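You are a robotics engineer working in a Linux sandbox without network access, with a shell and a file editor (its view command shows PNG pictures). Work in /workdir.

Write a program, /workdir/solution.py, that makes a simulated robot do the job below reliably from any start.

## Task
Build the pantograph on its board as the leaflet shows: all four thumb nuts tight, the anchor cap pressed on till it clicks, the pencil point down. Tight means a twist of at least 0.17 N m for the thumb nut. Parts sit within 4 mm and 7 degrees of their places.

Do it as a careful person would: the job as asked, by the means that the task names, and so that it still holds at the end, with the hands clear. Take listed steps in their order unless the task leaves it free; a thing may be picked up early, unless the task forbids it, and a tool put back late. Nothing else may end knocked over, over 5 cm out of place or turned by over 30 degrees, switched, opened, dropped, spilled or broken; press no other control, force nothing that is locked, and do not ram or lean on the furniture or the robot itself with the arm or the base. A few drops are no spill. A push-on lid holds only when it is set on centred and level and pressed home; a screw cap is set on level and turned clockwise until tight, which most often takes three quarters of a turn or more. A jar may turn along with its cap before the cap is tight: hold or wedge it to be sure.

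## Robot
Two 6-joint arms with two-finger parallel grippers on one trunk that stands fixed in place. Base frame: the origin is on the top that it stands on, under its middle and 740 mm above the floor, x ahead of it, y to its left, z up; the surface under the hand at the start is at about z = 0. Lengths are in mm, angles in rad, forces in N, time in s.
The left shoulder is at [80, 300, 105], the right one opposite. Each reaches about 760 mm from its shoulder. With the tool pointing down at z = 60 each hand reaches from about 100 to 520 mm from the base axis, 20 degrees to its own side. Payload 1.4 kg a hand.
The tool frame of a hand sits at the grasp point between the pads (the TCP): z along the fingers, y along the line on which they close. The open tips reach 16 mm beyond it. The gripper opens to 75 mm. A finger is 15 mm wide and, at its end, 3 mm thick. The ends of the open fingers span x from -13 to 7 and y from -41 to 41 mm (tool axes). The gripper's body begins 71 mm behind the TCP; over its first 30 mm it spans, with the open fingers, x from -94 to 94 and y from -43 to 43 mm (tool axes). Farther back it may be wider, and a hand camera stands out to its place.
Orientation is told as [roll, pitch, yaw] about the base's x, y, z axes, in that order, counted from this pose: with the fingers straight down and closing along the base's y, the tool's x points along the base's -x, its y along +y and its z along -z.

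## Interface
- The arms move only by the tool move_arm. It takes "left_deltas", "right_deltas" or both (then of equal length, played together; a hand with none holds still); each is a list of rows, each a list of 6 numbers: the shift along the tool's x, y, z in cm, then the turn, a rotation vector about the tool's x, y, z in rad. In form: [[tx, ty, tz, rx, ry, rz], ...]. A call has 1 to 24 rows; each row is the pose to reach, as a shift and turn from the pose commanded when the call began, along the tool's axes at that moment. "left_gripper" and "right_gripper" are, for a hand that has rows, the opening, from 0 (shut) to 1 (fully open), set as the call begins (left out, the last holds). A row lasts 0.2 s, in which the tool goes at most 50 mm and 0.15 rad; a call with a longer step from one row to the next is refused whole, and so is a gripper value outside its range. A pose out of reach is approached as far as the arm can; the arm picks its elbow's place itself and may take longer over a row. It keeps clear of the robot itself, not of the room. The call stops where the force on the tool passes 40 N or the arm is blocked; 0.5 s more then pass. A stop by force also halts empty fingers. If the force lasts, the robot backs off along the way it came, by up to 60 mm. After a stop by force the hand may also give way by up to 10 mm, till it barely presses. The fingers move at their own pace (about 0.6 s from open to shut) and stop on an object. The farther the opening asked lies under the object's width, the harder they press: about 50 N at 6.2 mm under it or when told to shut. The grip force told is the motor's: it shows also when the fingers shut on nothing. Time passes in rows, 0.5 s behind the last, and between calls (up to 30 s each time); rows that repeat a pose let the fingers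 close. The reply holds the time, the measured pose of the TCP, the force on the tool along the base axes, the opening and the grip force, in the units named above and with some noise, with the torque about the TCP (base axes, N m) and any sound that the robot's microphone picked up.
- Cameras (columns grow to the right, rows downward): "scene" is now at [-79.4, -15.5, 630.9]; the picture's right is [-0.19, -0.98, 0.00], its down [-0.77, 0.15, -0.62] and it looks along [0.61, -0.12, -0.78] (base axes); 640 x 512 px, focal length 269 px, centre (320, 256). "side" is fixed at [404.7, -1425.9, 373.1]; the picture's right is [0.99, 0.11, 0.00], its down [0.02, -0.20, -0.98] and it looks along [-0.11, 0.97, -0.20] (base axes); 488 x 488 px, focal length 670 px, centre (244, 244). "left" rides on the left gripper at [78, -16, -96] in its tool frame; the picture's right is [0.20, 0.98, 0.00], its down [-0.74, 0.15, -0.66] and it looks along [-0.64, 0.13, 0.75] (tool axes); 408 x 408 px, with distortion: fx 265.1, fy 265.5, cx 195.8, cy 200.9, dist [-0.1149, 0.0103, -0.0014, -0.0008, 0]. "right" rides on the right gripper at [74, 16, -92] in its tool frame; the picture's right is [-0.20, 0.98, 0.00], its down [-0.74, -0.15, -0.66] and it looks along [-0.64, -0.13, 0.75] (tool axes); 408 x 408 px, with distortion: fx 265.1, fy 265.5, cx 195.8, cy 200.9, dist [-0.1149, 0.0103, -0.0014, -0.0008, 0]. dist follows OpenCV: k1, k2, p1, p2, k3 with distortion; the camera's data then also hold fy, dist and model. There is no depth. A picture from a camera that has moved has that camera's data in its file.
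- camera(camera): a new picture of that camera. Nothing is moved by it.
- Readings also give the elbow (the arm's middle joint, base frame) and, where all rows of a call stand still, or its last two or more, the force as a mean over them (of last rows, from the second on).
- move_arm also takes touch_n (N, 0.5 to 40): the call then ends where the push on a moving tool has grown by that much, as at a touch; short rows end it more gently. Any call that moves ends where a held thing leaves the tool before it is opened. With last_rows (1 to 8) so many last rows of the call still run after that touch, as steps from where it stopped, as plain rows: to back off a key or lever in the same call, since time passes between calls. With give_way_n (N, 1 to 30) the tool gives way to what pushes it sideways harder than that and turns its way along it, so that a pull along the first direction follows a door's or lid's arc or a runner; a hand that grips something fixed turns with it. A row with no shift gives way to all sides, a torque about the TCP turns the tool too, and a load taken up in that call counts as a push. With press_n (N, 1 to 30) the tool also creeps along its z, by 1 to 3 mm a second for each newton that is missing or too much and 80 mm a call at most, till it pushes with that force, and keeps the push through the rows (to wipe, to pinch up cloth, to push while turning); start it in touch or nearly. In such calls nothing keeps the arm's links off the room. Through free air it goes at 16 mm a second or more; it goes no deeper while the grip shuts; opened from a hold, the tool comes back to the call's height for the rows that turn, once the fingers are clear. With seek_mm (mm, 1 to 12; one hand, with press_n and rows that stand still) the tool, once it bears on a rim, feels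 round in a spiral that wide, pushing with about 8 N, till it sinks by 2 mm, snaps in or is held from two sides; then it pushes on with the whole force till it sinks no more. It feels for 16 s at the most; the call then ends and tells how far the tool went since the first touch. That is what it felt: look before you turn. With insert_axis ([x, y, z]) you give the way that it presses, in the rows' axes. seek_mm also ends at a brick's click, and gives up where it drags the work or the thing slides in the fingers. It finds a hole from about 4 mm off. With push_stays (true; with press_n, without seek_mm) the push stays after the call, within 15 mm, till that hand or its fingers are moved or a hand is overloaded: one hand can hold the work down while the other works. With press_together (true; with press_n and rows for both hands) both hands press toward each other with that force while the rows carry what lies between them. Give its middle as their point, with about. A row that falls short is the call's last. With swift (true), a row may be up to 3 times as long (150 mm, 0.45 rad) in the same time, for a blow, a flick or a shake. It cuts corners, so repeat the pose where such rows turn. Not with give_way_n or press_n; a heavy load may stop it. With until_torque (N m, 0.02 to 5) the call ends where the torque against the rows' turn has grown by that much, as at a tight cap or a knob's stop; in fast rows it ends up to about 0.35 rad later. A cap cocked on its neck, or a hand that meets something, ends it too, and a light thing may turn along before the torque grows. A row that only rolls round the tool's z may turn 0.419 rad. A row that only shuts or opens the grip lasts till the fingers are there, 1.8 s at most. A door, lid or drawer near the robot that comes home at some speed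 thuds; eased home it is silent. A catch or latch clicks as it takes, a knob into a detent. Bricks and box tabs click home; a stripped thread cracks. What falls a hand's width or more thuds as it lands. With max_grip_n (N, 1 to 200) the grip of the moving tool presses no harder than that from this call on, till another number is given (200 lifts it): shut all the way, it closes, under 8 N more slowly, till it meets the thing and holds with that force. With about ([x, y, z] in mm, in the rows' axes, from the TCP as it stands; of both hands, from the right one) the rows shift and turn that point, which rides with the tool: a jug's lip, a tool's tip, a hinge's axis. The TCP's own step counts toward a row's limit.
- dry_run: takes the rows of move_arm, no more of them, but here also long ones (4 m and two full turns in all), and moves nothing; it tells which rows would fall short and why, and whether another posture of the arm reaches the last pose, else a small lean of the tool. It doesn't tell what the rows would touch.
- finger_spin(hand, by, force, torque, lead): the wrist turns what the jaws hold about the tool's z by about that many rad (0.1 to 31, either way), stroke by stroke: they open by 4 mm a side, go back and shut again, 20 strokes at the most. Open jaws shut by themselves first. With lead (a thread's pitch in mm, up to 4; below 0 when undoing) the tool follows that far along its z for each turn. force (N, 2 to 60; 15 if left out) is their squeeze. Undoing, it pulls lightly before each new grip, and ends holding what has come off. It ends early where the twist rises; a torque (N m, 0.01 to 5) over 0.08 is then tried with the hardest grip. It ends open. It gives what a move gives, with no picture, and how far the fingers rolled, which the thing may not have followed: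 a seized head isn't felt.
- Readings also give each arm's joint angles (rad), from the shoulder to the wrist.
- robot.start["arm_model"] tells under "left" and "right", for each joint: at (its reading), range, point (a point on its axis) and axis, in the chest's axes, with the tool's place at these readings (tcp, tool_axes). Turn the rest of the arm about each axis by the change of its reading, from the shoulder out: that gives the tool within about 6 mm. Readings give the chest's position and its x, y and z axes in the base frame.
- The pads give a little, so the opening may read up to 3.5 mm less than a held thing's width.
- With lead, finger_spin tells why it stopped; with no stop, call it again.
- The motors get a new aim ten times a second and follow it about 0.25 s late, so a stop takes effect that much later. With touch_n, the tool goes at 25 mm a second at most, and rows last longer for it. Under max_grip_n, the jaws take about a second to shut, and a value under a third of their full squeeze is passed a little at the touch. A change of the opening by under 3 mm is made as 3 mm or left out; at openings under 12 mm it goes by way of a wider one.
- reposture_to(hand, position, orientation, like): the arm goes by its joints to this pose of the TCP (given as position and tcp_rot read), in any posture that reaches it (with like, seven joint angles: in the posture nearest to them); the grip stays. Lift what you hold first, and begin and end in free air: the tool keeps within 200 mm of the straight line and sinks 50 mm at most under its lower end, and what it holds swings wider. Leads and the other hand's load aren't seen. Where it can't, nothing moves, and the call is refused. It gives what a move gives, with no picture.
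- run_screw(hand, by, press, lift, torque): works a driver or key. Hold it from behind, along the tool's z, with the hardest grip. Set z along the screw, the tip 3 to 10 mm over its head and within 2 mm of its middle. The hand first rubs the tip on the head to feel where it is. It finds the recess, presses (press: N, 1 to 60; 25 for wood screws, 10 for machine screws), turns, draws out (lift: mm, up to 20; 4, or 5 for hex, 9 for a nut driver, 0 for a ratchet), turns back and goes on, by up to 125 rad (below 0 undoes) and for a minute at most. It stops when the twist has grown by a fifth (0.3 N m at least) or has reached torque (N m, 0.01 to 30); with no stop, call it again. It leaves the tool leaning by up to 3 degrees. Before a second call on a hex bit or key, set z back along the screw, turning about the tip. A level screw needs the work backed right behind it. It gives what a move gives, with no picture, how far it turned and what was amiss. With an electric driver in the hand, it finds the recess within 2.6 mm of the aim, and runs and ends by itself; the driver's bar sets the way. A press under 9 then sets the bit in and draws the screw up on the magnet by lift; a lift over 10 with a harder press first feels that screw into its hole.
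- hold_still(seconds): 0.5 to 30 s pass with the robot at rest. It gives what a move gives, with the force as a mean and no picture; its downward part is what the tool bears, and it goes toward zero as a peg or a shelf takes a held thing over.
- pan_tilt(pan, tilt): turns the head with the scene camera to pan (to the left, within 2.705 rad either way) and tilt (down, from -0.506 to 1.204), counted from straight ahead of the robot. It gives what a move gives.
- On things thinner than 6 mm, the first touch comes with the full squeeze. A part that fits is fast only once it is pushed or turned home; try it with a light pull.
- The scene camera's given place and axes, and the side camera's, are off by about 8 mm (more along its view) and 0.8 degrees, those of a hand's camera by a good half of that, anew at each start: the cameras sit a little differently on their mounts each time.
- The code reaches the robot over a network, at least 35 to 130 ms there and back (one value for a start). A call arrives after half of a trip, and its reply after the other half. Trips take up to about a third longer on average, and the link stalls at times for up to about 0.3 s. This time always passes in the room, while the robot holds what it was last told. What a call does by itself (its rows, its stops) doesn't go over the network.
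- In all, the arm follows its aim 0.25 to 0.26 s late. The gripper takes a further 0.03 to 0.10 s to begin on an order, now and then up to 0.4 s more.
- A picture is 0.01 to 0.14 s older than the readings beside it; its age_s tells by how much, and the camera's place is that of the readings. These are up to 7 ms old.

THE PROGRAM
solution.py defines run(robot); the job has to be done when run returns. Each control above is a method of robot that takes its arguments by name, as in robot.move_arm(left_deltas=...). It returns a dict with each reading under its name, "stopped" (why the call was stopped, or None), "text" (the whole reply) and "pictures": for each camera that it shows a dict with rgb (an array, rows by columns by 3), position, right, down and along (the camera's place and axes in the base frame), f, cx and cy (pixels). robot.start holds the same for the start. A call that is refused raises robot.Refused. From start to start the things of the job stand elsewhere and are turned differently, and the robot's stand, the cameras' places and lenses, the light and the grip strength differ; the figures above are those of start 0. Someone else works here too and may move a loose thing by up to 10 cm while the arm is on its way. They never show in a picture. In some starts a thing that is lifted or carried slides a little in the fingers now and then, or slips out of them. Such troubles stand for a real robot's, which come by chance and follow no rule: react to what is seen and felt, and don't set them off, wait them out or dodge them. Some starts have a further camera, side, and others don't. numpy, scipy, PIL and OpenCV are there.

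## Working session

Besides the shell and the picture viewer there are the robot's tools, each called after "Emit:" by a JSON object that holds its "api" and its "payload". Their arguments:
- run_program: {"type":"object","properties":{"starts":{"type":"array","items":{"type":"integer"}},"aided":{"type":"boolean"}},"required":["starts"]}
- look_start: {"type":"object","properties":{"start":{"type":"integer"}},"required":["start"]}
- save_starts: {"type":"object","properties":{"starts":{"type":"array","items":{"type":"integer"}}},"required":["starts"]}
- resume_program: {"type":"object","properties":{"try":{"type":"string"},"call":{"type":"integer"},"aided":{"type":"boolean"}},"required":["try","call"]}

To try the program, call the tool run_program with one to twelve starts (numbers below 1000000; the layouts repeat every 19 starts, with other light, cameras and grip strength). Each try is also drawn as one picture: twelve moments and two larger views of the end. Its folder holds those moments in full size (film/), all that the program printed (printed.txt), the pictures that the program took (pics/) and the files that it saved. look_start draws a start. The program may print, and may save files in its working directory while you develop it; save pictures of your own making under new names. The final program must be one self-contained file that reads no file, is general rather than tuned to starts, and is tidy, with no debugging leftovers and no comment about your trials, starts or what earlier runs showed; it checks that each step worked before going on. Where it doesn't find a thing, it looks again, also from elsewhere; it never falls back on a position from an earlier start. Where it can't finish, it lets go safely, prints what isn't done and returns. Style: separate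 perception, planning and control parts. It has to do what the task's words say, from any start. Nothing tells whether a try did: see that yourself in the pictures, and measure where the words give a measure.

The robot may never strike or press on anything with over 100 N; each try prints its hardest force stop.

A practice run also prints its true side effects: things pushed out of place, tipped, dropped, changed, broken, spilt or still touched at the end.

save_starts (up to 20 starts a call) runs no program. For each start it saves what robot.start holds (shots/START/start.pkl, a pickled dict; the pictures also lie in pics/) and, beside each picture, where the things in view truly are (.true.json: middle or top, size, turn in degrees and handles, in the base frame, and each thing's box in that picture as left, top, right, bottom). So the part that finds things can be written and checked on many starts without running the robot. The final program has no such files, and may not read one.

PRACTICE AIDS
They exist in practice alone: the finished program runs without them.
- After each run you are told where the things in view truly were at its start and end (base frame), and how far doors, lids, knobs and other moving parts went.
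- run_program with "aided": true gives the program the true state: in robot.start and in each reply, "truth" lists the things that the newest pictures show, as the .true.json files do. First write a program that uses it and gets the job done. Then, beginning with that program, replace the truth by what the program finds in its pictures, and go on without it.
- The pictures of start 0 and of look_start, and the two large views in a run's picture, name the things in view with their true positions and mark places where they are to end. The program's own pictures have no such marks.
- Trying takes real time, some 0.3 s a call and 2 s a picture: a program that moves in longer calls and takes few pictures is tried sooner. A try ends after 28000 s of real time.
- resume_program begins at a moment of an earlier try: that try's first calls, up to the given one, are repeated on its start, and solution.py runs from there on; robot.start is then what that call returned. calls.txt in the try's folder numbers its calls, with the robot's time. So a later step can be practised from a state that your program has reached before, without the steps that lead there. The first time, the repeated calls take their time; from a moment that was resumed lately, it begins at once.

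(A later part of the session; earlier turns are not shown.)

```bash
cd /workdir; cat src/h_control.py
```

```text
# ======================================================================================================
# Control: soft joints with friction
# ======================================================================================================

ROW_TIME, MOST_ROWS, ROW_SHIFT, ROW_TURN = 0.2, 24, 48.0, 0.145
FAST, STEADY, SLOW = 190.0, 60.0, 25.0
JOINT_LAG = np.array([0.06, 0.05, 0.05, 0.14, 0.14, 0.14])
STIFFNESS = np.array([80.0, 80.0, 80.0, 10.0, 10.0, 10.0])
PULSE_GAIN = np.array([0.2, 0.6, 0.47, 0.35, 0.37, 0.36])
THREAD_LEAD = 1.25


def friction_band(joints):
    """How far the command has to lead each joint, upward and downward, to make it move."""
    out = 2.64 * np.sin(joints[1]) - 0.8
    middle, half = np.array([0, 0, -3, 0, 0, 0]), np.array([5, 18 + 4.5 * out, 18, 17, 15, 14])
    return (middle + half) * MRAD, (middle - half) * MRAD


def pulse_for(joints, change):
    """How far one row has to swing out to leave each joint moved by a few mrad."""
    out = 2.64 * np.sin(joints[1]) - 0.8
    up, down = np.array([10, 28.5 + 8.6 * out, 23, 12, 20, 17]), -np.array([10, 37 + 10 * out, 27, 24, 27, 24])
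    return np.where(np.abs(change) < 0.3 * MRAD, 0, np.where(change > 0, up, down) * MRAD + change / PULSE_GAIN)


def eased(angle, step):
    """The angle row by row, as much of it as one call can take, with gentle ends."""
    count = min(int(angle / step) + 1, MOST_ROWS - 2)
    return np.cumsum(np.r_[0.5, np.ones(count - 1), 0.5]) * min(step, angle / count)


class Hand:
    """One arm. Poses given to it are true ones. aim is what the motors were last told; a stop changes that for both
    arms, and it is then not known."""

    def __init__(self, robot, world, name):
        self.robot, self.world, self.name = robot, world, name
        start = robot.start
        self.model = world.add_arm(name, joints_for(name, read_pose(start, name)))
        mount = inverse(read_pose(start, name)) @ camera_pose(start['pictures'][name])
        self.camera = world.add('camera', [], self.model, mount, spread(3.7, 3.7, 4, 0.005, 0.005, 0.005))
        self.fingers = [world.add('finger', finger_solids(side), self.model, np.eye(4)) for side in (1, -1)]
        self.palm = world.add('palm', palm_solids(), self.model, np.eye(4))
        self.aim, self.held, self.other, self.parked, self.finger_looks = None, None, None, False, 0
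        self.stiction, self.clicked = np.zeros((2, 6)), False
        self.note(start)

    @property
    def joints(self):
        return self.model.joints

    @property
    def tool(self):
        return self.model.tool()

    def note(self, reply):
        self.reply, self.width = reply, reply[self.name + '_gripper_width']
        self.squeeze = reply[self.name + '_grasp_force']
        self.listen(reply)
        self.world.arm_moved(self.name, joints_for(self.name, read_pose(reply, self.name)))
        for finger, side in zip(self.fingers, (1, -1)):
            finger.pose = shift(0, side * self.width / 2, 0)

    def listen(self, reply):
        self.clicked |= any(sound in reply.get('text', '').partition('heard')[2] for sound in ('snap', 'click'))
        if 'heard' in reply.get('text', ''): say('HEARD', reply['text'].partition('heard')[2][:60])  # DEV

    def call(self, control, **arguments):
        try:
            self.note(control(**arguments))
        except self.robot.Refused as refusal:
            self.aim = self.other.aim = None
            raise Setback(f'a move of the {self.name} arm was refused: {refusal}')

    def synchronise(self):
        """Tells the motors the pose that they read, so that the command is known again."""
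        self.aim = self.joints.clip(JOINT_LOW + 0.01, JOINT_HIGH - 0.01)
        pose = forward(self.name, self.aim)[0]
        angles = Rotation.from_matrix((pose @ DOWN)[:3, :3]).as_euler('xyz')
        self.call(self.robot.reposture_to, hand=self.name, position=place_of(pose).tolist(), orientation=angles.tolist())

    def send(self, aims, width=None, **options):
        """Plays joint commands, one a row; a step too long for a row takes several. True if a stop that was asked
        for has ended it."""
        if self.aim is None:
            self.synchronise()
        rows, last = [], self.aim
        for aim in np.clip(aims, JOINT_LOW + 0.004, JOINT_HIGH - 0.004):
            step = twist_of(inverse(forward(self.name, last)[0]) @ forward(self.name, aim)[0])
            count = int(max(np.linalg.norm(step[:3]) / ROW_SHIFT, np.linalg.norm(step[3:]) / ROW_TURN)) + 1
            rows += list(np.linspace(last, aim, count + (count > 1) + 1)[1:])
            last = aim
        if width is not None:
            options[self.name + '_gripper'] = float(np.clip(width / OPEN_WIDTH, 0, 1))
        for chunk in np.array_split(rows, -(-len(rows) // MOST_ROWS)):
            back = inverse(forward(self.name, self.aim)[0])
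            deltas = [(twist_of(back @ forward(self.name, aim)[0]) * [0.1, 0.1, 0.1, 1, 1, 1]).tolist() for aim in chunk]
            before = self.joints.copy(), self.aim  # DEV
            self.call(self.robot.move_arm, **{self.name + '_deltas': deltas}, **options)
            self.aim = chunk[-1]
            log_move(self, before, chunk)  # DEV
            if 'as far as the arm can' in self.reply['text']: say('SHORT', [line for line in self.reply['text'].splitlines() if 'as far as' in line], chunk[-1])  # DEV
            stop = self.reply['stopped']
            if stop or 'as far as the arm can' in self.reply['text']:
                self.aim = self.other.aim = None
                if not stop:
                    raise OutOfReach(f'the {self.name} arm has fallen short')
                if 'until_torque' in options and 'torque' in stop:
                    return True
                raise Setback(f'the {self.name} arm was stopped: {stop}')
        return False

    def leading(self, path):
        """The commands under which the joints follow a path in spite of their friction and lag."""
        path = np.array(path)
        steps = np.diff(np.vstack([self.joints, path]), axis=0)
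        way = np.clip(np.cumsum(steps, 0) - np.cumsum(np.vstack([np.zeros((3, 6)), steps]), 0)[:-3], -1, 1)
        way = np.where(np.abs(path - self.joints).max(0) < 1.5 * MRAD, 0, np.clip(way / MRAD, -1, 1))
        up, down = np.array([friction_band(joints) for joints in path]).transpose(1, 0, 2)
        aims = path + np.where(way > 0, up, -down) * way
        aims[:-1] += JOINT_LAG / ROW_TIME * steps[1:]
        return list(aims)

    def follow(self, path, width=None):
        """Runs through joint readings, one a row, and rests at the last with no strain on the joints."""
        aims = self.leading(path)
        self.send(aims + [aims[-1], path[-1]], width)

    def pace(self, waypoints, speed, start=None):
        """Joint readings row by row along straight lines in joint space, easing in and out."""
        points = np.array([self.joints if start is None else start] + list(waypoints))
        poses = [forward(self.name, joints)[0] for joints in points]
        costs = [max(np.linalg.norm(twist[:3]), 330 * np.linalg.norm(twist[3:]), 300 * np.abs(b - a).max(), 1e-6)
                 for twist, a, b in zip([twist_of(inverse(p) @ q) for p, q in zip(poses, poses[1:])], points, points[1:])]
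        marks = np.r_[0, np.cumsum(costs)]
        count = int(marks[-1] / (speed * ROW_TIME)) + 1
        steps = np.r_[0.5, np.ones(count - 1), 0.5, 0.2] if speed > SLOW else np.ones(count)
        at = np.cumsum(steps) / steps.sum() * marks[-1]
        return np.array([np.interp(at, marks, column) for column in points.T]).T

    def line(self, goal, start=None):
        """Joint readings along the tool's straight way to a pose; it leans outward where it must."""
        start = self.tool if start is None else start
        twist = twist_of(inverse(start) @ goal)
        count = int(max(np.linalg.norm(twist[:3]) / 12, np.linalg.norm(twist[3:]) / 0.1)) + 1
        return [self.nearest(start @ pose_of(twist * k / count)) for k in range(1, count + 1)]

    def nearest(self, tool):
        """Joint readings for the tool's place, with the least outward lean that brings it within reach."""
        for lean in np.arange(50) * DEG:
            joints = self.model.joints_to_read(about(place_of(tool), leaning_out(self, place_of(tool), lean)) @ tool)
            if joint_margin(joints) >= 0.02:
                return joints
        raise Setback(f'the {self.name} hand cannot reach')

    def glide(self, goal, speed=SLOW, width=None):
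        self.follow(self.pace(self.line(goal), speed), width)

    def error_at(self, goal, point, joints=None):
        """The twist from the tool to the goal at a point that rides with it, and how the joints change it."""
        joints = self.joints if joints is None else joints
        tool = self.model.tool(joints)
        here = carry(tool, point)
        error = np.r_[carry(goal, point) - here, twist_of(goal @ inverse(tool))[3:]]
        return error, adjoint(shift(*-here)) @ forward(self.name, self.model.true_joints(joints))[1]

    def jog(self, change):
        """Moves the joints a little; small changes are made by a pulse whose size is learnt as it goes."""
        here = self.joints
        with contextlib.suppress(OutOfReach):
            if np.abs(change).max() > 16 * MRAD:
                return self.follow([here + change / 2, here + change])
            ways, pulse = ((change < 0).astype(int), range(6)), pulse_for(here, change)
            self.send([here, here + pulse + np.sign(pulse) * self.stiction[ways], here])
            short = np.sign(pulse) * (change - (self.joints - here)) / PULSE_GAIN
            self.stiction[ways] = (self.stiction[ways] + 0.5 * short.clip(-0.008, 0.008)).clip(-0.01, 0.025)

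    def correct(self, error, rates, tolerance):
        """One jog toward less error, with the wrist alone where that is enough; False if none is needed."""
        if np.all(np.abs(error) < tolerance):
            return False
        room = np.array([np.minimum(JOINT_LOW + 0.025 - self.joints, 0), np.maximum(JOINT_HIGH - 0.025 - self.joints, 0)])
        for chosen in ([3], [4], [5], [3, 4], [3, 4, 5], [1, 3, 4, 5], [0, 3, 4, 5], [0, 1, 3, 4, 5], [0, 1, 2, 3, 4, 5]):
            change = np.zeros(6)
            change[chosen] = lsq_linear(rates[:, chosen] / tolerance[:, None], error / tolerance, room[:, chosen], 'bvls').x
            if np.all(np.abs(error - rates @ change) < 0.7 * tolerance):
                break
        self.jog(change)
        return True

    def trim(self, goal, point, tolerance, tries=6):
        for _ in range(tries):
            if not self.correct(*self.error_at(goal, point), tolerance):
                return

    def sunk(self, depth, point):
        """The joint readings after the shoulder alone has lowered a point of the tool by this much."""
        joints, goal = self.joints.copy(), carry(self.tool, point)[2] - depth
        for _ in range(3):
            x, y, z = carry(self.model.tool(joints), point) - arm_base(self.name)
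            joints[1] += (z + arm_base(self.name)[2] - goal) / (np.hypot(x, y) - LINKS[0][0])
        return joints

    def sink(self, depth, point, push=0.0, speed=12.0):
        """Lowers a point of the tool by the shoulder alone, while friction holds the other joints. If it is held up
        at the end of its way, it bears down with about push newtons."""
        count = int(abs(depth) / (speed * ROW_TIME)) + 1
        lever = np.linalg.norm((carry(self.tool, point) - arm_base(self.name))[:2]) / 1000
        goal = self.sunk(depth, point) + np.eye(6)[1] * push * lever / STIFFNESS[1]
        aims = self.leading(np.linspace(self.joints, goal, count + 1)[1:])
        self.send(aims + aims[-1:])

    def press(self, point, forces):
        """Bears down at a point of the tool with each force in turn till something snaps in; tells whether it has."""
        start, rates, last = self.joints, self.error_at(self.tool, point)[1][2] / 1000, 0.0
        for force in forces:
            if self.clicked:
                break
            aims = [start - rates * share / STIFFNESS for share in np.linspace(last, force, 3)[1:]]
            try:
                self.send(aims + aims[-1:] * 2)
            except Setback:
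                break
            last = force
            say('press', force, self.reply[self.name + '_contact_force'], self.reply['text'].partition('heard')[2])  # DEV
        self.send(list(np.linspace(self.joints if self.aim is None else self.aim, self.joints, 4)[1:]))
        return self.clicked

    def screw(self, centre, angle, step):
        """Joint readings that take the tool clockwise round an upright thread, easing in, as far as the arm can go."""
        path = []
        for turned in eased(angle, step):
            screwed = shift(0, 0, -turned * THREAD_LEAD / (2 * np.pi)) @ about(centre, turn(-Z * turned))
            joints = self.model.joints_to_read(screwed @ self.tool)
            if joint_margin(joints) < 0.02:
                break
            path.append(joints)
        return np.array(path).reshape(-1, 6)

    def relax(self, width=None, rows=1, **options):
        self.send([self.joints] * rows, width, **options)

    def set_width(self, width, **options):
        self.send([self.joints if self.aim is None else self.aim] * 2, width, **options)


def camera_pose(picture):
    left, _, right = np.linalg.svd(np.array([picture['right'], picture['down'], picture['along']], float).T)
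    pose = shift(*picture['position'])
    pose[:3, :3] = left @ right
    return pose
```

```bash
cd /workdir; cat src/i_skills.py
```

```text
# ======================================================================================================
# Control: getting about, and finding a part with the hands' cameras
# ======================================================================================================

PARKED = np.array([1.65, 0.25, -0.1, -0.15, 0, 0])
OVER_ALL = 130.0
SEARCH_PLACES = [np.array([x, y, 10.0]) for y in (0, -170, 170, -340, 340, -510, 510) for x in (200, 370)]


def travel(hand, goal, width=None, lowest=0.0):
    """Takes the hand to a pose in free air."""
    up, across, down = route(hand, goal, hand.width if width is None else width, lowest)
    hand.parked = False
    if np.abs(up[-1] - hand.joints).max() > 0.02:
        hand.follow(hand.pace(up, STEADY * 1.5))
    legs = [hand.pace(across, FAST)]
    if np.abs(down[-1] - down[0]).max() > 0.02:
        legs.append(hand.pace(down, STEADY * 1.5, down[0]))
    hand.follow(np.vstack(legs), width)


def park(hand):
    """Raises the hand and swings it out to its own side."""
    if not hand.parked:
        travel(hand, forward(hand.name, PARKED * [SIDE[hand.name], 1, 1, 1, 1, 1])[0], lowest=OVER_ALL)
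        hand.parked = True


def go(hand, goal, width=None):
    """Travels, with the other hand out of the way."""
    park(hand.other)
    travel(hand, goal, width)


def overview(bench):
    """Surveys the table with both arms out of the picture, and from other sides if anything is missing."""
    for hand in bench.hands:
        park(hand)
    bench.astray = False
    for pan in (0.0, -0.4, 0.4):
        bench.survey(pan)
        if all(body.known for body in bench.boards + bench.parts):
            return
    if not all(board.known for board in bench.boards):
        raise Setback('the boards are not found')


def view_twice(bench, place, distance, hands=None):
    """Takes a hand to two viewpoints of a place, and yields it at each."""
    hand, poses = viewpoints(bench, place, distance, hands or bench.hands)
    for pose in poses:
        go(hand, pose, OPEN_WIDTH)
        yield hand


def inspect(bench, part, place, leads=2):
    """Looks at a place from two sides and finds out how the part lies there; False if it is not there. If it is sighted
    farther off, or only from the second side, that lead is followed."""
    bench.forget(part)
    guesses = None
    for second, hand in enumerate(view_twice(bench, place, 95 if part.kind.is_bar else 70)):
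        bench.look(hand)
        if guesses is None:
            sighting = bench.sight(part, place)
            if sighting is None:
                continue
            if second or apart(place_of(sighting), place) > (45 if leads else 70):
                return leads > 0 and inspect(bench, part, place_of(sighting), leads - 1)
            guesses = bench.guesses(part, sighting)
        guesses = bench.weed(guesses, 12)
        log_guesses(bench, guesses)  # DEV
    if guesses and guesses[0].score > 0.55 and not guesses[0].ends.all():
        end = carry(bench.pose(guesses[0].near) @ guesses[0].pose, end_patches(part)[np.abs(guesses[0].ends).argmin(), 0])
        for hand in view_twice(bench, end, 95):
            bench.look(hand)
            guesses = bench.weed(guesses, 12)
            log_guesses(bench, guesses)  # DEV
            if not guesses or guesses[0].ends.all():
                break
    if not guesses or guesses[0].score < 0.55:
        bench.forget(part)
        return False
    bench.adopt(guesses[0])
    say('ADOPTED', part.name, truth_of(bench, part))  # DEV
    bench.find_parts(part)
    return True


def locate(bench, part):
    """Makes sure of how the part lies. Where it is not, looks for it from the head, and then all over the table."""
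    last = bench.middle(part) if part.known else bench.home(part)
    if part.known and inspect(bench, part, last):
        return
    overview(bench)
    places = sorted(SEARCH_PLACES, key=lambda place: min(apart(place, last) + 50, apart(place, bench.home(part))))
    for place in ([bench.middle(part)] if part.known else []) + places:
        try:
            if inspect(bench, part, place):
                return
        except Setback:
            bench.forget(part)
    raise Setback(f'the {part.name} is not found')


# ======================================================================================================
# Control: taking parts and setting them down
# ======================================================================================================

LOOSE = np.array([1.0, 1.0, 1.2, 0.02, 0.02, 0.03])
ROUGH = np.array([2.5, 2.5, 3.0, 0.04, 0.04, 0.06])


def close_on(hand, kind):
    hand.set_width(0)
    hand.set_width(0)
    say('gripped', hand.width, hand.squeeze)  # DEV
    if not holds(hand, kind):
        hand.set_width(kind.width + PLAY_TO_GRIP)
        raise Setback('the grip has missed')


def holds(hand, kind):
    return max(kind.width - 4.5, 1.5) < hand.width < kind.width + 2


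def take(bench, part, transfer, wary):
    """Grips a part and lifts it. Unless wary, the hand goes on even if its camera cannot make the part out."""
    hand, grip, kind = transfer.hand, transfer.grip, part.kind
    bench.world.restate(part, inverse(bench.pose(part)) @ transfer.source)
    go(hand, bench.pose(part) @ grip @ shift(0, 0, -50), kind.width + PLAY_TO_GRIP)
    bench.look(hand)
    expected = bench.middle(part)
    fit = bench.measure(part, sliding(bench.pose(part), 4, 0.05))
    for back, speed, tolerance in ((22, STEADY, ROUGH), (0, SLOW, LOOSE)):
        say('drift %.1f' % apart(bench.middle(part), expected))  # DEV
        if apart(bench.middle(part), expected) > 8 or (wary and not fit.good and not bench.shows(part)):
            raise Setback(f'the {part.name} is no longer where it was')
        hand.glide(bench.pose(part) @ grip @ shift(0, 0, -back), speed)
        fit = bench.look(hand, part, sliding(bench.pose(part), 2, 0.03))
        hand.trim(bench.pose(part) @ grip @ shift(0, 0, -back), Z * 10, tolerance)
    bench.look(hand, part)
    say('before grip', truth_of(bench, part))  # DEV
    close_on(hand, kind)
    hand.clicked = hand.other.clicked = False
    bench.gripped(hand, part, grip)
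    hand.glide(shift(0, 0, lift_for(part)) @ hand.tool, SLOW)
    check_grip(bench, hand)


def check_grip(bench, hand):
    """Measures how the part sits in the jaws, where it may have slid."""
    part = hand.held
    if not holds(hand, part.kind):
        raise Setback(f'the {part.name} has slipped out')
    axes = adjoint(inverse(part.pose) @ shift(0, 0, 10))
    bench.world.doubt(part, axes @ spread(0.4, 0.1, 0.4, 0.003, 0.01, 0.003) @ axes.T)
    bench.world.doubt(part, spread(0, 0, 0, 0, 0, 0.05 * part.kind.is_pivot))
    before = part.pose  # DEV
    bench.look(hand, part, axes @ spread(3, 0.2, 3, 0.01, 0.12, 0.01) @ axes.T)
    say('grip check', twist_of(inverse(before) @ part.pose) * [1, 1, 1, 1e3, 1e3, 1e3], truth_of(bench, part))  # DEV


def let_go(bench, hand, back=30):
    part = hand.held
    hand.relax()
    hand.set_width(part.kind.width + PLAY_TO_GRIP)
    bench.world.hand_over(part, None)
    hand.held = None
    hand.glide(hand.tool @ shift(0, 0, -back), STEADY)


def set_down(bench, hand, target):
    """Lays the held part on the table."""
    part = hand.held
    travel(hand, shift(0, 0, 25) @ target @ inverse(part.pose))
    check_grip(bench, hand)
    goal = shift(0, 0, 4) @ target @ inverse(part.pose)
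    hand.glide(goal)
    hand.trim(goal, Z * 10, ROUGH)
    hand.sink(carry(bench.pose(part), part.kind.skin)[:, 2].min() + 1, place_of(part.pose))
    say('set down', truth_of(bench, part))  # DEV
    let_go(bench, hand)


def push_clear(bench, part, noise):
    """Shoves a part to a freer place."""
    hand, width, start, way = plan_push(bench, part, noise)
    pose, near = bench.pose(part), bench.board_near(bench.middle(part))
    legs = np.linspace(0, 1, int(np.linalg.norm(way) / 35) + 2)
    tools = [start @ shift(0, 0, -26)] + [shift(*step) @ start for step in np.outer(legs, way)]
    goals = [inverse(bench.pose(near)) @ tool for tool in tools]
    go(hand, start @ shift(0, 0, -50), width)
    bench.forget(part)
    for goal in goals:
        bench.look(hand)
        hand.glide(bench.pose(near) @ goal)
        hand.trim(bench.pose(near) @ goal, Z * 10, ROUGH * 0.7, tries=3)
    hand.glide(shift(*(Z * 35 - 8 * unit(way))) @ hand.tool, STEADY)
    bench.lay(part, shift(*way) @ pose, sliding(pose, 10, 0.3))


# ======================================================================================================
# Control: fitting parts in
# ======================================================================================================

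HOVER = 7.0
# Where a part does not go in, it is tried a little to each side, or turned if it is a pivot.
ASIDE = [shift(x, y) for x, y in ((0, 0), (0, 0), (0.8, 0), (-0.8, 0), (0, 0.8), (0, -0.8))]
ASKEW = [turn(Z * angle * DEG) for angle in (0, 0, 12, -12, 24, -24)]


def facing(part, pose, target):
    """The target, turned about its axis to the one of the part's equal poses that is nearest to this pose."""
    relative = inverse(target) @ pose
    yaw = np.arctan2(relative[1, 0] - relative[0, 1], relative[0, 0] + relative[1, 1])
    return target @ turn(Z * (yaw - wrap(yaw, 2 * np.pi / part.kind.turns) if part.kind.turns else yaw))


def offset_from(bench, part, seat):
    """The twist from the seat to the part."""
    return twist_of(inverse(facing(part, bench.pose(part), seat.pose(bench))) @ bench.pose(part))


def tool_for(bench, part, seat, height):
    """The tool's pose with which the held part is at a height over its seat."""
    return shift(0, 0, height) @ facing(part, bench.pose(part), seat.pose(bench)) @ inverse(part.pose)


def offset_seen(bench, hand, seat):
    """The held part's offset after a look. Only a bar is long enough to be measured well so near to its seat."""
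    bench.look(hand, hand.held if hand.held.kind.is_bar else None)
    say('offset', offset_from(bench, hand.held, seat) * [1, 1, 1, 1e3, 1e3, 1e3], truth_of(bench, hand.held))  # DEV
    return offset_from(bench, hand.held, seat)


def caught(bench, part):
    """Whether the part is a nut that has come down on a stud, or the cap after its click. If it were lifted, it would
    take the work along."""
    if part.name == 'anchor cap':
        return any(hand.clicked for hand in bench.hands)
    tips = [carry(bench.pose(pivot), Z * PIVOT_HEIGHT) for pivot in bench.seated if pivot.kind.is_pivot]
    place = place_of(bench.pose(part))
    return part.name == 'thumb nut' and any(apart(place, tip) < 3.5 and place[2] < tip[2] for tip in tips)


def sits_in(bench, part, seat):
    offset = offset_from(bench, part, seat)
    return np.linalg.norm(offset[:2]) < 3 and offset[2] < seat.rest + 2.5 and np.linalg.norm(offset[3:]) < 0.25


def line_up(bench, hand, seat):
    """Jogs the held part till a sink of a few millimetres will take it into its seat's mouth; gives that gap."""
    part = hand.held
    for attempt in range(12):
        height = offset_seen(bench, hand, seat)[2]
        if height < seat.entry + 0.5 and not caught(bench, part):
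            hand.glide(shift(0, 0, seat.entry + HOVER - height) @ hand.tool)
        for jog in range(3):
            if caught(bench, part):
                return 0.0
            goal, point = tool_for(bench, part, seat, seat.entry), place_of(part.pose)
            gap = offset_from(bench, part, seat)[2] - seat.entry
            error, rates = hand.error_at(goal, point, hand.sunk(gap, point))
            error[2] = np.clip(gap, HOVER - 2.5, HOVER + 1.5) - gap
            say('line up', error * [1, 1, 1, 1e3, 1e3, 1e3])  # DEV
            if not hand.correct(error, rates, seat.tolerance * (1 + 0.05 * attempt)):
                if not jog:
                    return gap
                break
            if np.all(np.abs(error) < 3 * seat.tolerance):
                break
    raise Setback(f'the {part.name} could not be lined up')


def lower_in(bench, hand, seat, gap):
    """Lowers the lined-up part as far as it goes without force; tells whether that is as far as it should."""
    part, point = hand.held, place_of(hand.held.pose)
    if seat.entry > 12:
        hand.sink(gap + 5, point)
        offset_seen(bench, hand, seat)
        for height in np.linspace(seat.entry - 5, 2, int(seat.entry / 12) + 1)[1:]:
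            hand.glide(tool_for(bench, part, seat, height), 12)
            if offset_seen(bench, hand, seat)[2] > height + 5:
                return False
    for push in (1.5, 3.5):
        hand.sink(offset_from(bench, part, seat)[2] - max(seat.rest - 2, 0), point, push)
        say('sunk', push)  # DEV
        if offset_seen(bench, hand, seat)[2] < seat.rest + 2.5:
            break
    return sits_in(bench, part, seat) or caught(bench, part)


def insert(bench, hand, seat, target):
    """Brings the held part into its seat, still held."""
    part = hand.held
    height = max(seat.entry + 22, 42 * part.kind.is_pivot)
    if caught(bench, part):
        return
    travel(hand, shift(0, 0, height) @ target @ inverse(part.pose))
    try:
        for seat.trial in ASKEW if part.kind.is_pivot else ASIDE:
            check_grip(bench, hand)
            hand.glide(tool_for(bench, part, seat, seat.entry + HOVER))
            if lower_in(bench, hand, seat, line_up(bench, hand, seat)):
                return
            tell('NOT IN', part.name)  # DEV
            bench.unsettle(bench.board, 1, 0.005)
            hand.glide(shift(0, 0, height - offset_from(bench, part, seat)[2]) @ hand.tool)
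    finally:
        seat.trial = np.eye(4)
    raise Setback(f'the {part.name} does not go in')


def build_in(bench, part, seat):
    """From now on the part counts as one with the board. A nut is still up on its thread."""
    pose = shift(0, 0, seat.rest * (part.name == 'thumb nut')) @ facing(part, bench.pose(part), seat.pose(bench))
    bench.world.put(part, bench.board, inverse(bench.pose(bench.board)) @ pose, seat.play)
    bench.seated.append(part)
    seat.part, seat.confirmed = part, True


def leave_seated(bench, hand, seat):
    """Lets go of the part, and looks whether it sits where it belongs."""
    part = hand.held
    let_go(bench, hand)
    build_in(bench, part, seat)
    seat.confirmed = False
    bench.unsettle(bench.board, 1, 0.005)
    seat.confirmed = bench.look(hand, part).good
    say('SEATED', part.name, offset_from(bench, part, seat) * [1, 1, 1, 1e3, 1e3, 1e3], truth_of(bench, part))  # DEV


def confirm(bench, seat):
    """Looks at a seat from other sides; a part that is not seen in it counts as loose again."""
    part = seat.part
    if not any(bench.look(hand, part).good for hand in view_twice(bench, bench.middle(part), 70)):
        bench.seated.remove(part)
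        seat.part = None
        raise Setback(f'the {part.name} is not in its place')
    seat.confirmed = True


# ======================================================================================================
# Control: screwing the nuts down
# ======================================================================================================

# In N m. The first two count beyond the joints' friction; the proofs, one for each try, are readings with it.
SNUG_TORQUE, TIGHT_TORQUE = 0.1, 0.22
PROOF_TORQUES = (0.34, 0.33, 0.31)
REGRIP = np.array([0.6, 0.6, 1.0, 0.015, 0.015, 0.1])
TURNING_WIDTH = 2 * NUT_RADIUS + 18


def twist(hand, centre, angle, step, torque):
    """Turns what the hand grips clockwise round an upright axis; True if that has ended at the torque."""
    path = hand.screw(centre, angle, step)
    if len(path) < 2:
        raise Setback('the hand cannot turn the nut')
    aims = hand.leading(path + np.eye(6)[1] * 0.006)
    before = hand.tool  # DEV
    stopped = hand.send(aims + aims[-1:], until_torque=torque)
    say('twist %.0f of %.0f' % (-twist_of(hand.tool @ inverse(before))[5] / DEG % 360, angle / DEG), step, stopped, 'T', hand.reply[hand.name + '_torque'], 'F', hand.reply[hand.name + '_contact_force'], hand.width)  # DEV
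    return stopped


def withstands(hand, centre, torque):
    """Leans on a tightened nut degree by degree; True once it holds the torque, False if the fingers slip first."""
    path, readings = hand.screw(centre, 20 * DEG, 1 * DEG), []
    for aim in hand.leading(path)[2:-1] if len(path) > 4 else []:
        hand.send([aim] * 3)
        readings.append(hand.reply[hand.name + '_torque'][2])
        say('proof', hand.reply[hand.name + '_torque'], 'lag %.0f turned %.1f' % ((hand.aim - hand.joints)[5] * 1e3, (path[0] - hand.joints)[5] / DEG))  # DEV
        if readings[-1] > torque or readings[-1] < max(readings) - 0.09:
            break
    return max(readings, default=0) > torque


def swing_back(hand, centre, start):
    """Takes the open hand back round the nut to the start of a stroke, raised so that it keeps off the bars."""
    angle, raised = twist_of(start @ inverse(hand.tool) @ turn(-Z * 1.5))[5] + 1.5, shift(0, 0, 7) @ start
    arc = [hand.nearest(about(centre, turn(Z * (turned - angle))) @ raised) for turned in np.r_[0, eased(angle, 0.3)]]
    hand.follow(np.vstack([hand.pace(arc[:1], STEADY)[:-1], arc[1:-1], hand.pace([arc[-1], hand.nearest(start)], SLOW, arc[-2])]))


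def tighten(bench, seat):
    """Screws a nut down stroke by stroke. Once it is snug, a slow stroke brings it to the torque."""
    nut, stops = seat.part, 0
    hand, start, angle = plan_stroke(bench, nut, shift(*place_of(bench.pose(nut))))
    grip = shift(*-place_of(bench.pose(nut))) @ start

    def stance(back=0):
        return shift(*place_of(bench.pose(nut))) @ grip @ shift(0, 0, -back)

    say('STROKE', hand.name, angle / DEG, hand.model.joints_to_read(start))  # DEV
    go(hand, stance(22), TURNING_WIDTH)
    bench.look(hand, nut)
    hand.trim(stance(22), Z * 10, ROUGH)
    hand.glide(stance())
    for _ in range(int(9 * 2 * np.pi / angle) + 4):
        seen = bench.look(hand, nut).good
        hand.trim(stance(), Z * 10, REGRIP)
        close_on(hand, nut.kind)
        stopped = twist(hand, bench.middle(nut), angle, *((0.035, TIGHT_TORQUE) if stops else (0.14, SNUG_TORQUE)))
        tight = stops and stopped and withstands(hand, bench.middle(nut), min(PROOF_TORQUES[:stops]))
        stops = stops + 1 if stopped else 0
        hand.relax(TURNING_WIDTH, rows=2)
        bench.world.doubt(nut, spread(0.4, 0.4, 0.7, 0.005, 0.005, 0))
        bench.unsettle(bench.board, 0.7, 0.005)
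        seen |= bench.look(hand, nut).good
        say('nut', offset_from(bench, nut, seat) * [1, 1, 1, 1e3, 1e3, 1e3], truth_of(bench, nut))  # DEV
        if tight or not seen:
            hand.glide(hand.tool @ shift(0, 0, -30), STEADY)
            if not tight:
                confirm(bench, seat)
            break
        swing_back(hand, bench.middle(nut), stance())
    if not tight or offset_from(bench, nut, seat)[2] > 3:
        raise Setback('a thumb nut is not tight')
```

```bash
cd /workdir; cat src/j_job.py; cat dev/hooks.py
```

```text
# ======================================================================================================
# The job: the leaflet's steps in their order
# ======================================================================================================

LOWER_LEVEL, UPPER_LEVEL = SEAT, SEAT + BAR_THICKNESS
STUD_TOP = POCKET_FLOOR + PIVOT_HEIGHT
ATTEMPTS = 7
MISHAPS = (Setback, ArithmeticError, LookupError, ValueError)


class Seat:
    """Where a part belongs on the board, and the part once it is there. mouth is the height at which it begins to go
    in, and rest how far over its place it may stop while it is held. tolerance tells how well it has to be
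    lined up and play how loosely it sits. guide is another seat with a point of its part, which this one follows."""

    def __init__(self, name, label, place, mouth, tolerance, play, rest=0.0, guide=None):
        self.name, self.label, self.place, self.entry = name, label, place, mouth - place[2, 3]
        self.tolerance, self.play, self.rest, self.guide = np.array(tolerance), spread(*play), rest, guide
        self.part, self.transfer, self.trial, self.confirmed, self.done = None, None, np.eye(4), False, False

    def pose(self, bench):
        pose = bench.pose(bench.board) @ self.place
        if self.guide:
            seat, point = self.guide
            pose[:2, 3] = carry(bench.pose(seat.part), point)[:2]
        return pose @ self.trial


def leaflet_steps():
    def bar(name, first, second, level):
        (x, y), (dx, dy) = np.add(SITES[first], SITES[second]) / 2, np.subtract(SITES[second], SITES[first])
        return Seat(name, f'the {name} from the {first} to the {second} place', shift(x, y, level) @ turn(Z * np.arctan2(dy, dx)),
                    STUD_TOP, (0.4, 0.4, 1.5, 0.012, 0.012, 0.005), (0.6, 0.6, 0.3, 0.01, 0.005, 0.006))

    pivots = {site: Seat('tracer pivot' if site == 'tracer' else 'black pivot', f'the pivot in the {site} pocket',
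                         shift(*SITES[site], POCKET_FLOOR), BOARD_TOP,
                         (0.35, 0.35, 1.5, 0.02, 0.02, 0.015), (0.4, 0.4, 0.2, 0.012, 0.012, 0.03), 2) for site in JOINT_SITES}
    bars = [bar('plain long bar', 'anchor', 'top', LOWER_LEVEL), bar('short bar', 'tracer', 'right', LOWER_LEVEL),
            bar('socket bar', 'top', 'pencil', UPPER_LEVEL), bar('short bar', 'left', 'tracer', UPPER_LEVEL)]
    exact = (0.35, 0.35, 1.5, 0.015, 0.015, 0.2)
    nuts = [Seat('thumb nut', f'the thumb nut on the {site} pivot', shift(*SITES[site], UPPER_LEVEL + BAR_THICKNESS), STUD_TOP,
                 exact, (0.6, 0.6, 1, 0.02, 0.02, 0), 6, (pivots[site], Z * PIVOT_HEIGHT)) for site in JOINT_SITES]
    cap = Seat('anchor cap', 'the anchor cap', shift(*SITES['anchor'], UPPER_LEVEL), ANCHOR_TOP, exact,
               (0.4, 0.4, 0.5, 0.02, 0.02, 0), 4)
    pencil = Seat('pencil', 'the pencil in its socket', shift(*SITES['pencil'], BOARD_TOP), UPPER_LEVEL + 22,
                  (0.6, 0.6, 1.5, 0.015, 0.015, 0.2), (2, 2, 1.5, 0.05, 0.05, 0), 2, (bars[2], X * BAR_PITCH))
    return [*pivots.values(), *bars, *nuts, cap, pencil]


def prepare(bench, attempt):
    """Finds the things, and lets each hand learn its arm's errors over the board nearest to it."""
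    for hand in bench.hands:
        if not hand.parked:
            hand.glide(shift(0, 0, max(150 - hand.tool[2, 3], 0)) @ hand.tool, STEADY)
    overview(bench)
    for hand in bench.hands:
        board = bench.board_near(arm_base(hand.name) + 250 * X)
        for _ in view_twice(bench, place_of(board.pose) + Z * PINE_TOP, 115 + 10 * attempt, [hand]):
            bench.look(hand)
            bench.find_parts()


def fetch(bench, seat, attempt):
    """Takes a part for the seat. It is pushed clear first where it cannot be taken as it lies, and set down on the way
    where it has to change hands or be turned over. One that is found in the seat stays there."""
    parts = sorted((part for part in bench.loose() if part.name == seat.name), key=functools.partial(hardship, bench))
    part = parts[attempt // 2 % len(parts)]
    for _ in range(9):
        locate(bench, part)
        if sits_in(bench, part, seat) and (part.name != 'anchor cap' or caught(bench, part)):
            return build_in(bench, part, seat)
        transfer = plan_transfer(bench, part, seat, min(attempt, 4))
        if transfer is None:
            push_clear(bench, part, 1 + attempt)
            continue
        seat.transfer = transfer
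        take(bench, part, transfer, attempt < 4)
        if transfer.final:
            return
        set_down(bench, transfer.hand, transfer.target)
        checkpoint(bench)  # DEV
    raise Setback(f'the {part.name} could not be brought to its place')


def fit_in(bench, seat, attempt):
    """Puts a part in its seat. A nut is given its first turn and the cap is pressed home before they are let go."""
    if seat.transfer and seat.transfer.hand.held and not seat.transfer.final:
        set_down(bench, seat.transfer.hand, seat.transfer.target)
    if not any(hand.held for hand in bench.hands):
        fetch(bench, seat, attempt)
    if seat.part:
        return
    hand, part = seat.transfer.hand, seat.transfer.hand.held
    insert(bench, hand, seat, seat.transfer.target)
    if seat.name == 'thumb nut':
        with contextlib.suppress(Setback):
            twist(hand, bench.middle(part), sweep_of(bench, hand), 0.14, SNUG_TORQUE)
    if seat.name == 'anchor cap' and not hand.press(place_of(part.pose), np.arange(6, 47, 5)):
        raise Setback('the anchor cap has not clicked')
    leave_seated(bench, hand, seat)
    checkpoint(bench)  # DEV


def carry_out(bench, seat, attempt):
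    if seat.part is None:
        fit_in(bench, seat, attempt)
    if not seat.confirmed:
        confirm(bench, seat)
    if seat.name == 'thumb nut':
        tighten(bench, seat)
    seat.done = True
    tell('DONE', seat.label[4:], attempt)  # DEV


def free_hand(bench, hand, anyhow):
    """Gets a hand clear after a setback. What it holds is set down if it will stay as it is set, or anyhow."""
    part = hand.held
    if part and not holds(hand, part.kind):
        hand.held = None
        bench.forget(part)
    if hand.held and caught(bench, part):
        if anyhow:
            let_go(bench, hand)
    elif hand.held:
        hand.glide(shift(0, 0, 30) @ hand.tool)
        stop = plan_stop(bench, hand, anyhow)
        if stop is not None:
            set_down(bench, hand, stop)
    elif not hand.parked:
        hand.relax(hand.width + PLAY_TO_GRIP if hand.squeeze > 5 else None, rows=2)
        hand.glide(hand.tool @ shift(0, 0, -30), STEADY)


def persist(bench, step):
    """Tries a step again and again, with the hands freed in between; the step is told how many attempts have failed."""
    for attempt in range(ATTEMPTS):
        try:
            if bench.astray:
                overview(bench)
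            return step(attempt)
        except MISHAPS as mishap:
            log_mishap(mishap)  # DEV
            if attempt == ATTEMPTS - 1:
                raise
            for hand in bench.hands:
                with contextlib.suppress(*MISHAPS):
                    free_hand(bench, hand, False)


def work(bench, steps):
    for seat in steps:
        if not seat.done:
            persist(bench, functools.partial(carry_out, bench, seat))
            checkpoint(bench)  # DEV


def withdraw(bench):
    """Lets go of whatever is held, and takes both hands away from the work."""
    for hand in bench.hands:
        for _ in range(3):
            with contextlib.suppress(*MISHAPS):
                if hand.held or hand.squeeze > 5:
                    free_hand(bench, hand, True)
                if not hand.held:
                    park(hand)


def review(bench, steps):
    """Takes a last look from the head; a step whose part is missing from its place is not done after all."""
    with contextlib.suppress(*MISHAPS):
        bench.survey()
        for seat in steps:
            say('review', seat.label, seat.done and likeness(bench.view, Colours(bench.view).unexplained(seat.part), seat.part, bench.view.pose_of(seat.part)))  # DEV
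            seat.done = seat.done and bench.shows(seat.part, 0.0)


def run(robot):
    robot = Counting(robot)  # DEV
    bench, steps = Bench(robot), leaflet_steps()
    bench.steps = steps  # DEV
    try:
        persist(bench, functools.partial(prepare, bench))
        checkpoint(bench)  # DEV
        work(bench, steps)
    except MISHAPS as mishap:
        print(f'Stopped: {mishap}.')
    withdraw(bench)
    review(bench, steps)
    checkpoint(bench)  # DEV
    for seat in steps:
        if not seat.done:
            print(f'Not done: {seat.label}.')


# ---------------------------------------------------------------- development hooks
import pickle, sys, time, os
np.set_printoptions(precision=2, suppress=True, linewidth=200)
DEV = dict(t=0.0, n=0, fits=[], calls=0, moves=[], draw=True, t0=time.process_time())
def say(*a):
    with open('log.txt', 'a') as f: print('%6.1f c%d' % (DEV['t'], DEV['calls']), *a, file=f)
def tell(*a):
    say(*a); print('%.0f' % DEV['t'], *a, flush=True)
class Counting:
    def __init__(s, robot): s.r = robot; s.start = robot.start; s.Refused = robot.Refused
    def __getattr__(s, name):
        f = getattr(s.r, name)
        def call(**k):
            o = f(**k); DEV['calls'] += 1
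            if 't' in o: DEV['t'] = o['t']
            if 'truth' in o: DEV['truth'] = o['truth']
            DEV['last'] = o
            return o
        return call
def log_move(hand, before, chunk):
    DEV['moves'].append((DEV['t'], hand.name, before[0], before[1], np.array(chunk), hand.joints.copy(), np.r_[hand.reply[hand.name + '_contact_force'], hand.reply[hand.name + '_torque']]))
    if hand.reply['stopped']: say('STOPPED', hand.reply['stopped'])
def log_fit(view, body, pose, cov, fit):
    DEV['fits'].append((body, pose, cov, fit))
def overlay(view, items, scale=2):
    im = (255 * (((view.image - 10) / 255).clip(0, 1)) ** .8).astype(np.uint8)[..., ::-1]
    im = cv2.resize(im, None, fx=scale, fy=scale, interpolation=cv2.INTER_CUBIC)
    for body, pose in items:
        o = Outline(view, body, pose)
        if len(o.points) < 1: continue
        seen, found, off, n = o.measure(pose, 2); px = o.trace(pose)[0]
        for p, s, f, d in zip(px, seen, found, off):
            if s: cv2.circle(im, tuple((((p + .5) * scale - .5) * 8).round().astype(int).tolist()), 6, (0, 255, 0) if f and abs(d) < .9 else (0, 0, 255), -1, shift=3)
    return im[::-1, ::-1].copy() if im.shape[0] == im.shape[1] else im
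def log_look(bench, hand):
    DEV['n'] += 1
    txt = []; view = bench.view
    W = bench.world; ix = W.bodies.index
    DEV.setdefault('looks', []).append(dict(call=DEV['calls'], info=view.info, cam=ix(view.camera), hand=hand and hand.name, tool=hand and hand.tool, held=hand and hand.held and ix(hand.held),
        bodies=[(b.name, W.pose(b) if b.known else None, ix(b.parent) if isinstance(b.parent, Body) else None) for b in W.bodies],
        fits=[(ix(b), p, c, f.pose, f.support, f.expected) for b, p, c, f in DEV['fits']], truth=DEV.get('truth')))
    for body, pose, cov, fit in DEV['fits']:
        if fit.expected > 8:
            d = twist_of(inverse(pose) @ fit.pose)
            txt.append('%s%s %.0f q%.2f d%.1f/%.0f' % ('' if fit.good else '!', body.name.replace('pantograph ', '').replace(' ', '_'), fit.expected, fit.quality, np.linalg.norm(d[:3]), 1000 * np.linalg.norm(d[3:])))
    shown = list(dict.fromkeys([f[0] for f in DEV['fits'] if f[0].known] + ([] if hand else [p for p in bench.parts if p.known])))
    DEV['fits'] = []
    say('  look %d %s:' % (DEV['calls'], hand.name[0] if hand else 's'), '; '.join(txt))
    if DEV['draw']:
        cv2.imwrite('o%04d.jpg' % DEV['calls'], overlay(view, [(b, view.pose_of(b)) for b in shown]), [cv2.IMWRITE_JPEG_QUALITY, 85])
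def log_guesses(bench, guesses):
    say('  guesses', len(guesses), guesses and guesses[0].part.kind.is_bar and guesses[0].ends, ' | '.join('%.2f %s%.0f z%.0f %s' % (g.score, 'S' if g.steady else 'u', tilt_of(g.pose) / DEG, carry(g.pose, g.part.kind.skin)[:, 2].min(), g.dev) for g in guesses[:4]).replace('np.float64', ''))
TRUE_NAME = {'black pivot': 'pivot', 'pencil': 'thick pencil'}
def truth_of(bench, part, truth=None):
    """the nearest true thing of this kind, and its offset from the estimate (relative to the nearest board seen)"""
    tr = truth or DEV.get('truth', []); c = [t for t in tr if t['name'] == TRUE_NAME.get(part.name, part.name)]
    if not c or not part.known: return None
    sk = carry(bench.pose(part), part.kind.skin); mid = (sk.min(0) + sk.max(0)) / 2
    bs = [(b, t) for b in bench.boards for t in tr if t['name'] == b.name]
    if bs:
        b, t = min(bs, key=lambda bt: apart(place_of(bt[0].pose), mid))
        mid = carry(shift(*t['centre'][:2], 0) @ turn(Z * t['yaw'] * DEG) @ inverse(b.pose), mid)
    t = min(c, key=lambda t: apart(t['centre'], mid))
    return 'true-est %s low %.1f/%.1f tilt %s/%.0f' % ((np.array(t['centre'][:2]) - mid[:2]).round(1), t['foot_top_z'][0], sk[:, 2].min(), t['tilt'], tilt_of(bench.pose(part)) / DEG)
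def true_offsets(name, site):
    tr = DEV.get('truth', []); b = [t for t in tr if t['name'] == 'pantograph board']
    if not b: return None
    B = shift(*b[0]['centre'][:2], 0) @ turn(Z * b[0]['yaw'] * DEG); p = carry(B, [*SITES[site], 0])
    c = [t for t in tr if t['name'] == TRUE_NAME.get(name, name)]
    if not c: return None
    t = min(c, key=lambda t: np.linalg.norm(np.array(t['centre'][:2]) - p[:2]))
    return 'true off %s z %s tilt %s yaw %s board %s %s' % ((np.array(t['centre'][:2]) - p[:2]).round(1), t['foot_top_z'], t['tilt'], t['yaw'] - b[0]['yaw'], b[0]['centre'][:2], b[0]['yaw'])
class _P(pickle.Pickler):
    def persistent_id(s, o):
        if isinstance(o, Counting): return ('robot',)
        if isinstance(o, type) and globals().get(o.__name__) is o and o.__module__ == __name__: return ('class', o.__name__)
class _U(pickle.Unpickler):
    def persistent_load(s, p): return s.robot if p[0] == 'robot' else globals()[p[1]]
def checkpoint(state):
    with open('state%d.pkl' % DEV['calls'], 'wb') as f: _P(f).dump((state, DEV['calls'], DEV['t']))
    pickle.dump(DEV['moves'], open('moves.pkl', 'wb')); pickle.dump(DEV.get('looks'), open('looks.pkl', 'wb'))
    say('CHECKPOINT', DEV['calls'], 'cpu %.0f' % (time.process_time() - DEV['t0']))
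def restore(robot, path):
    u = _U(open(path, 'rb')); u.robot = robot; state, DEV['calls'], DEV['t'] = u.load()
    bench = state if isinstance(state, Bench) else state.bench
    for p in bench.parts: p.solids = KINDS[p.name].solids
    bench.board.solids, bench.rack.solids, bench.tray.solids = board_solids(), rack_solids(), tray_solids()
    for h in bench.hands:
        h.palm.solids = palm_solids()
        for f, s in zip(h.fingers, (1, -1)): f.solids = finger_solids(s)
    return state
def probe(bench, hand, nut):
    if not os.path.exists('/workdir/tmp/probe'): return
    path = hand.arc(hand.tool, bench.middle(nut), -4 * DEG, 0.035); aims = hand.leading(path); q = hand.joints[5]; hand.send(aims + aims[-1:] * 2)
    tell('PROBE Tz', hand.reply[hand.name + '_torque'][2], 'lag %.0f turned %.1f' % ((hand.aim - hand.joints)[5] * 1e3, (hand.joints[5] - q) / DEG))

import traceback
def log_mishap(m):
    if not isinstance(m, Setback): tell(traceback.format_exc()[-700:])
    tell('SETBACK', str(m)[:110])
```

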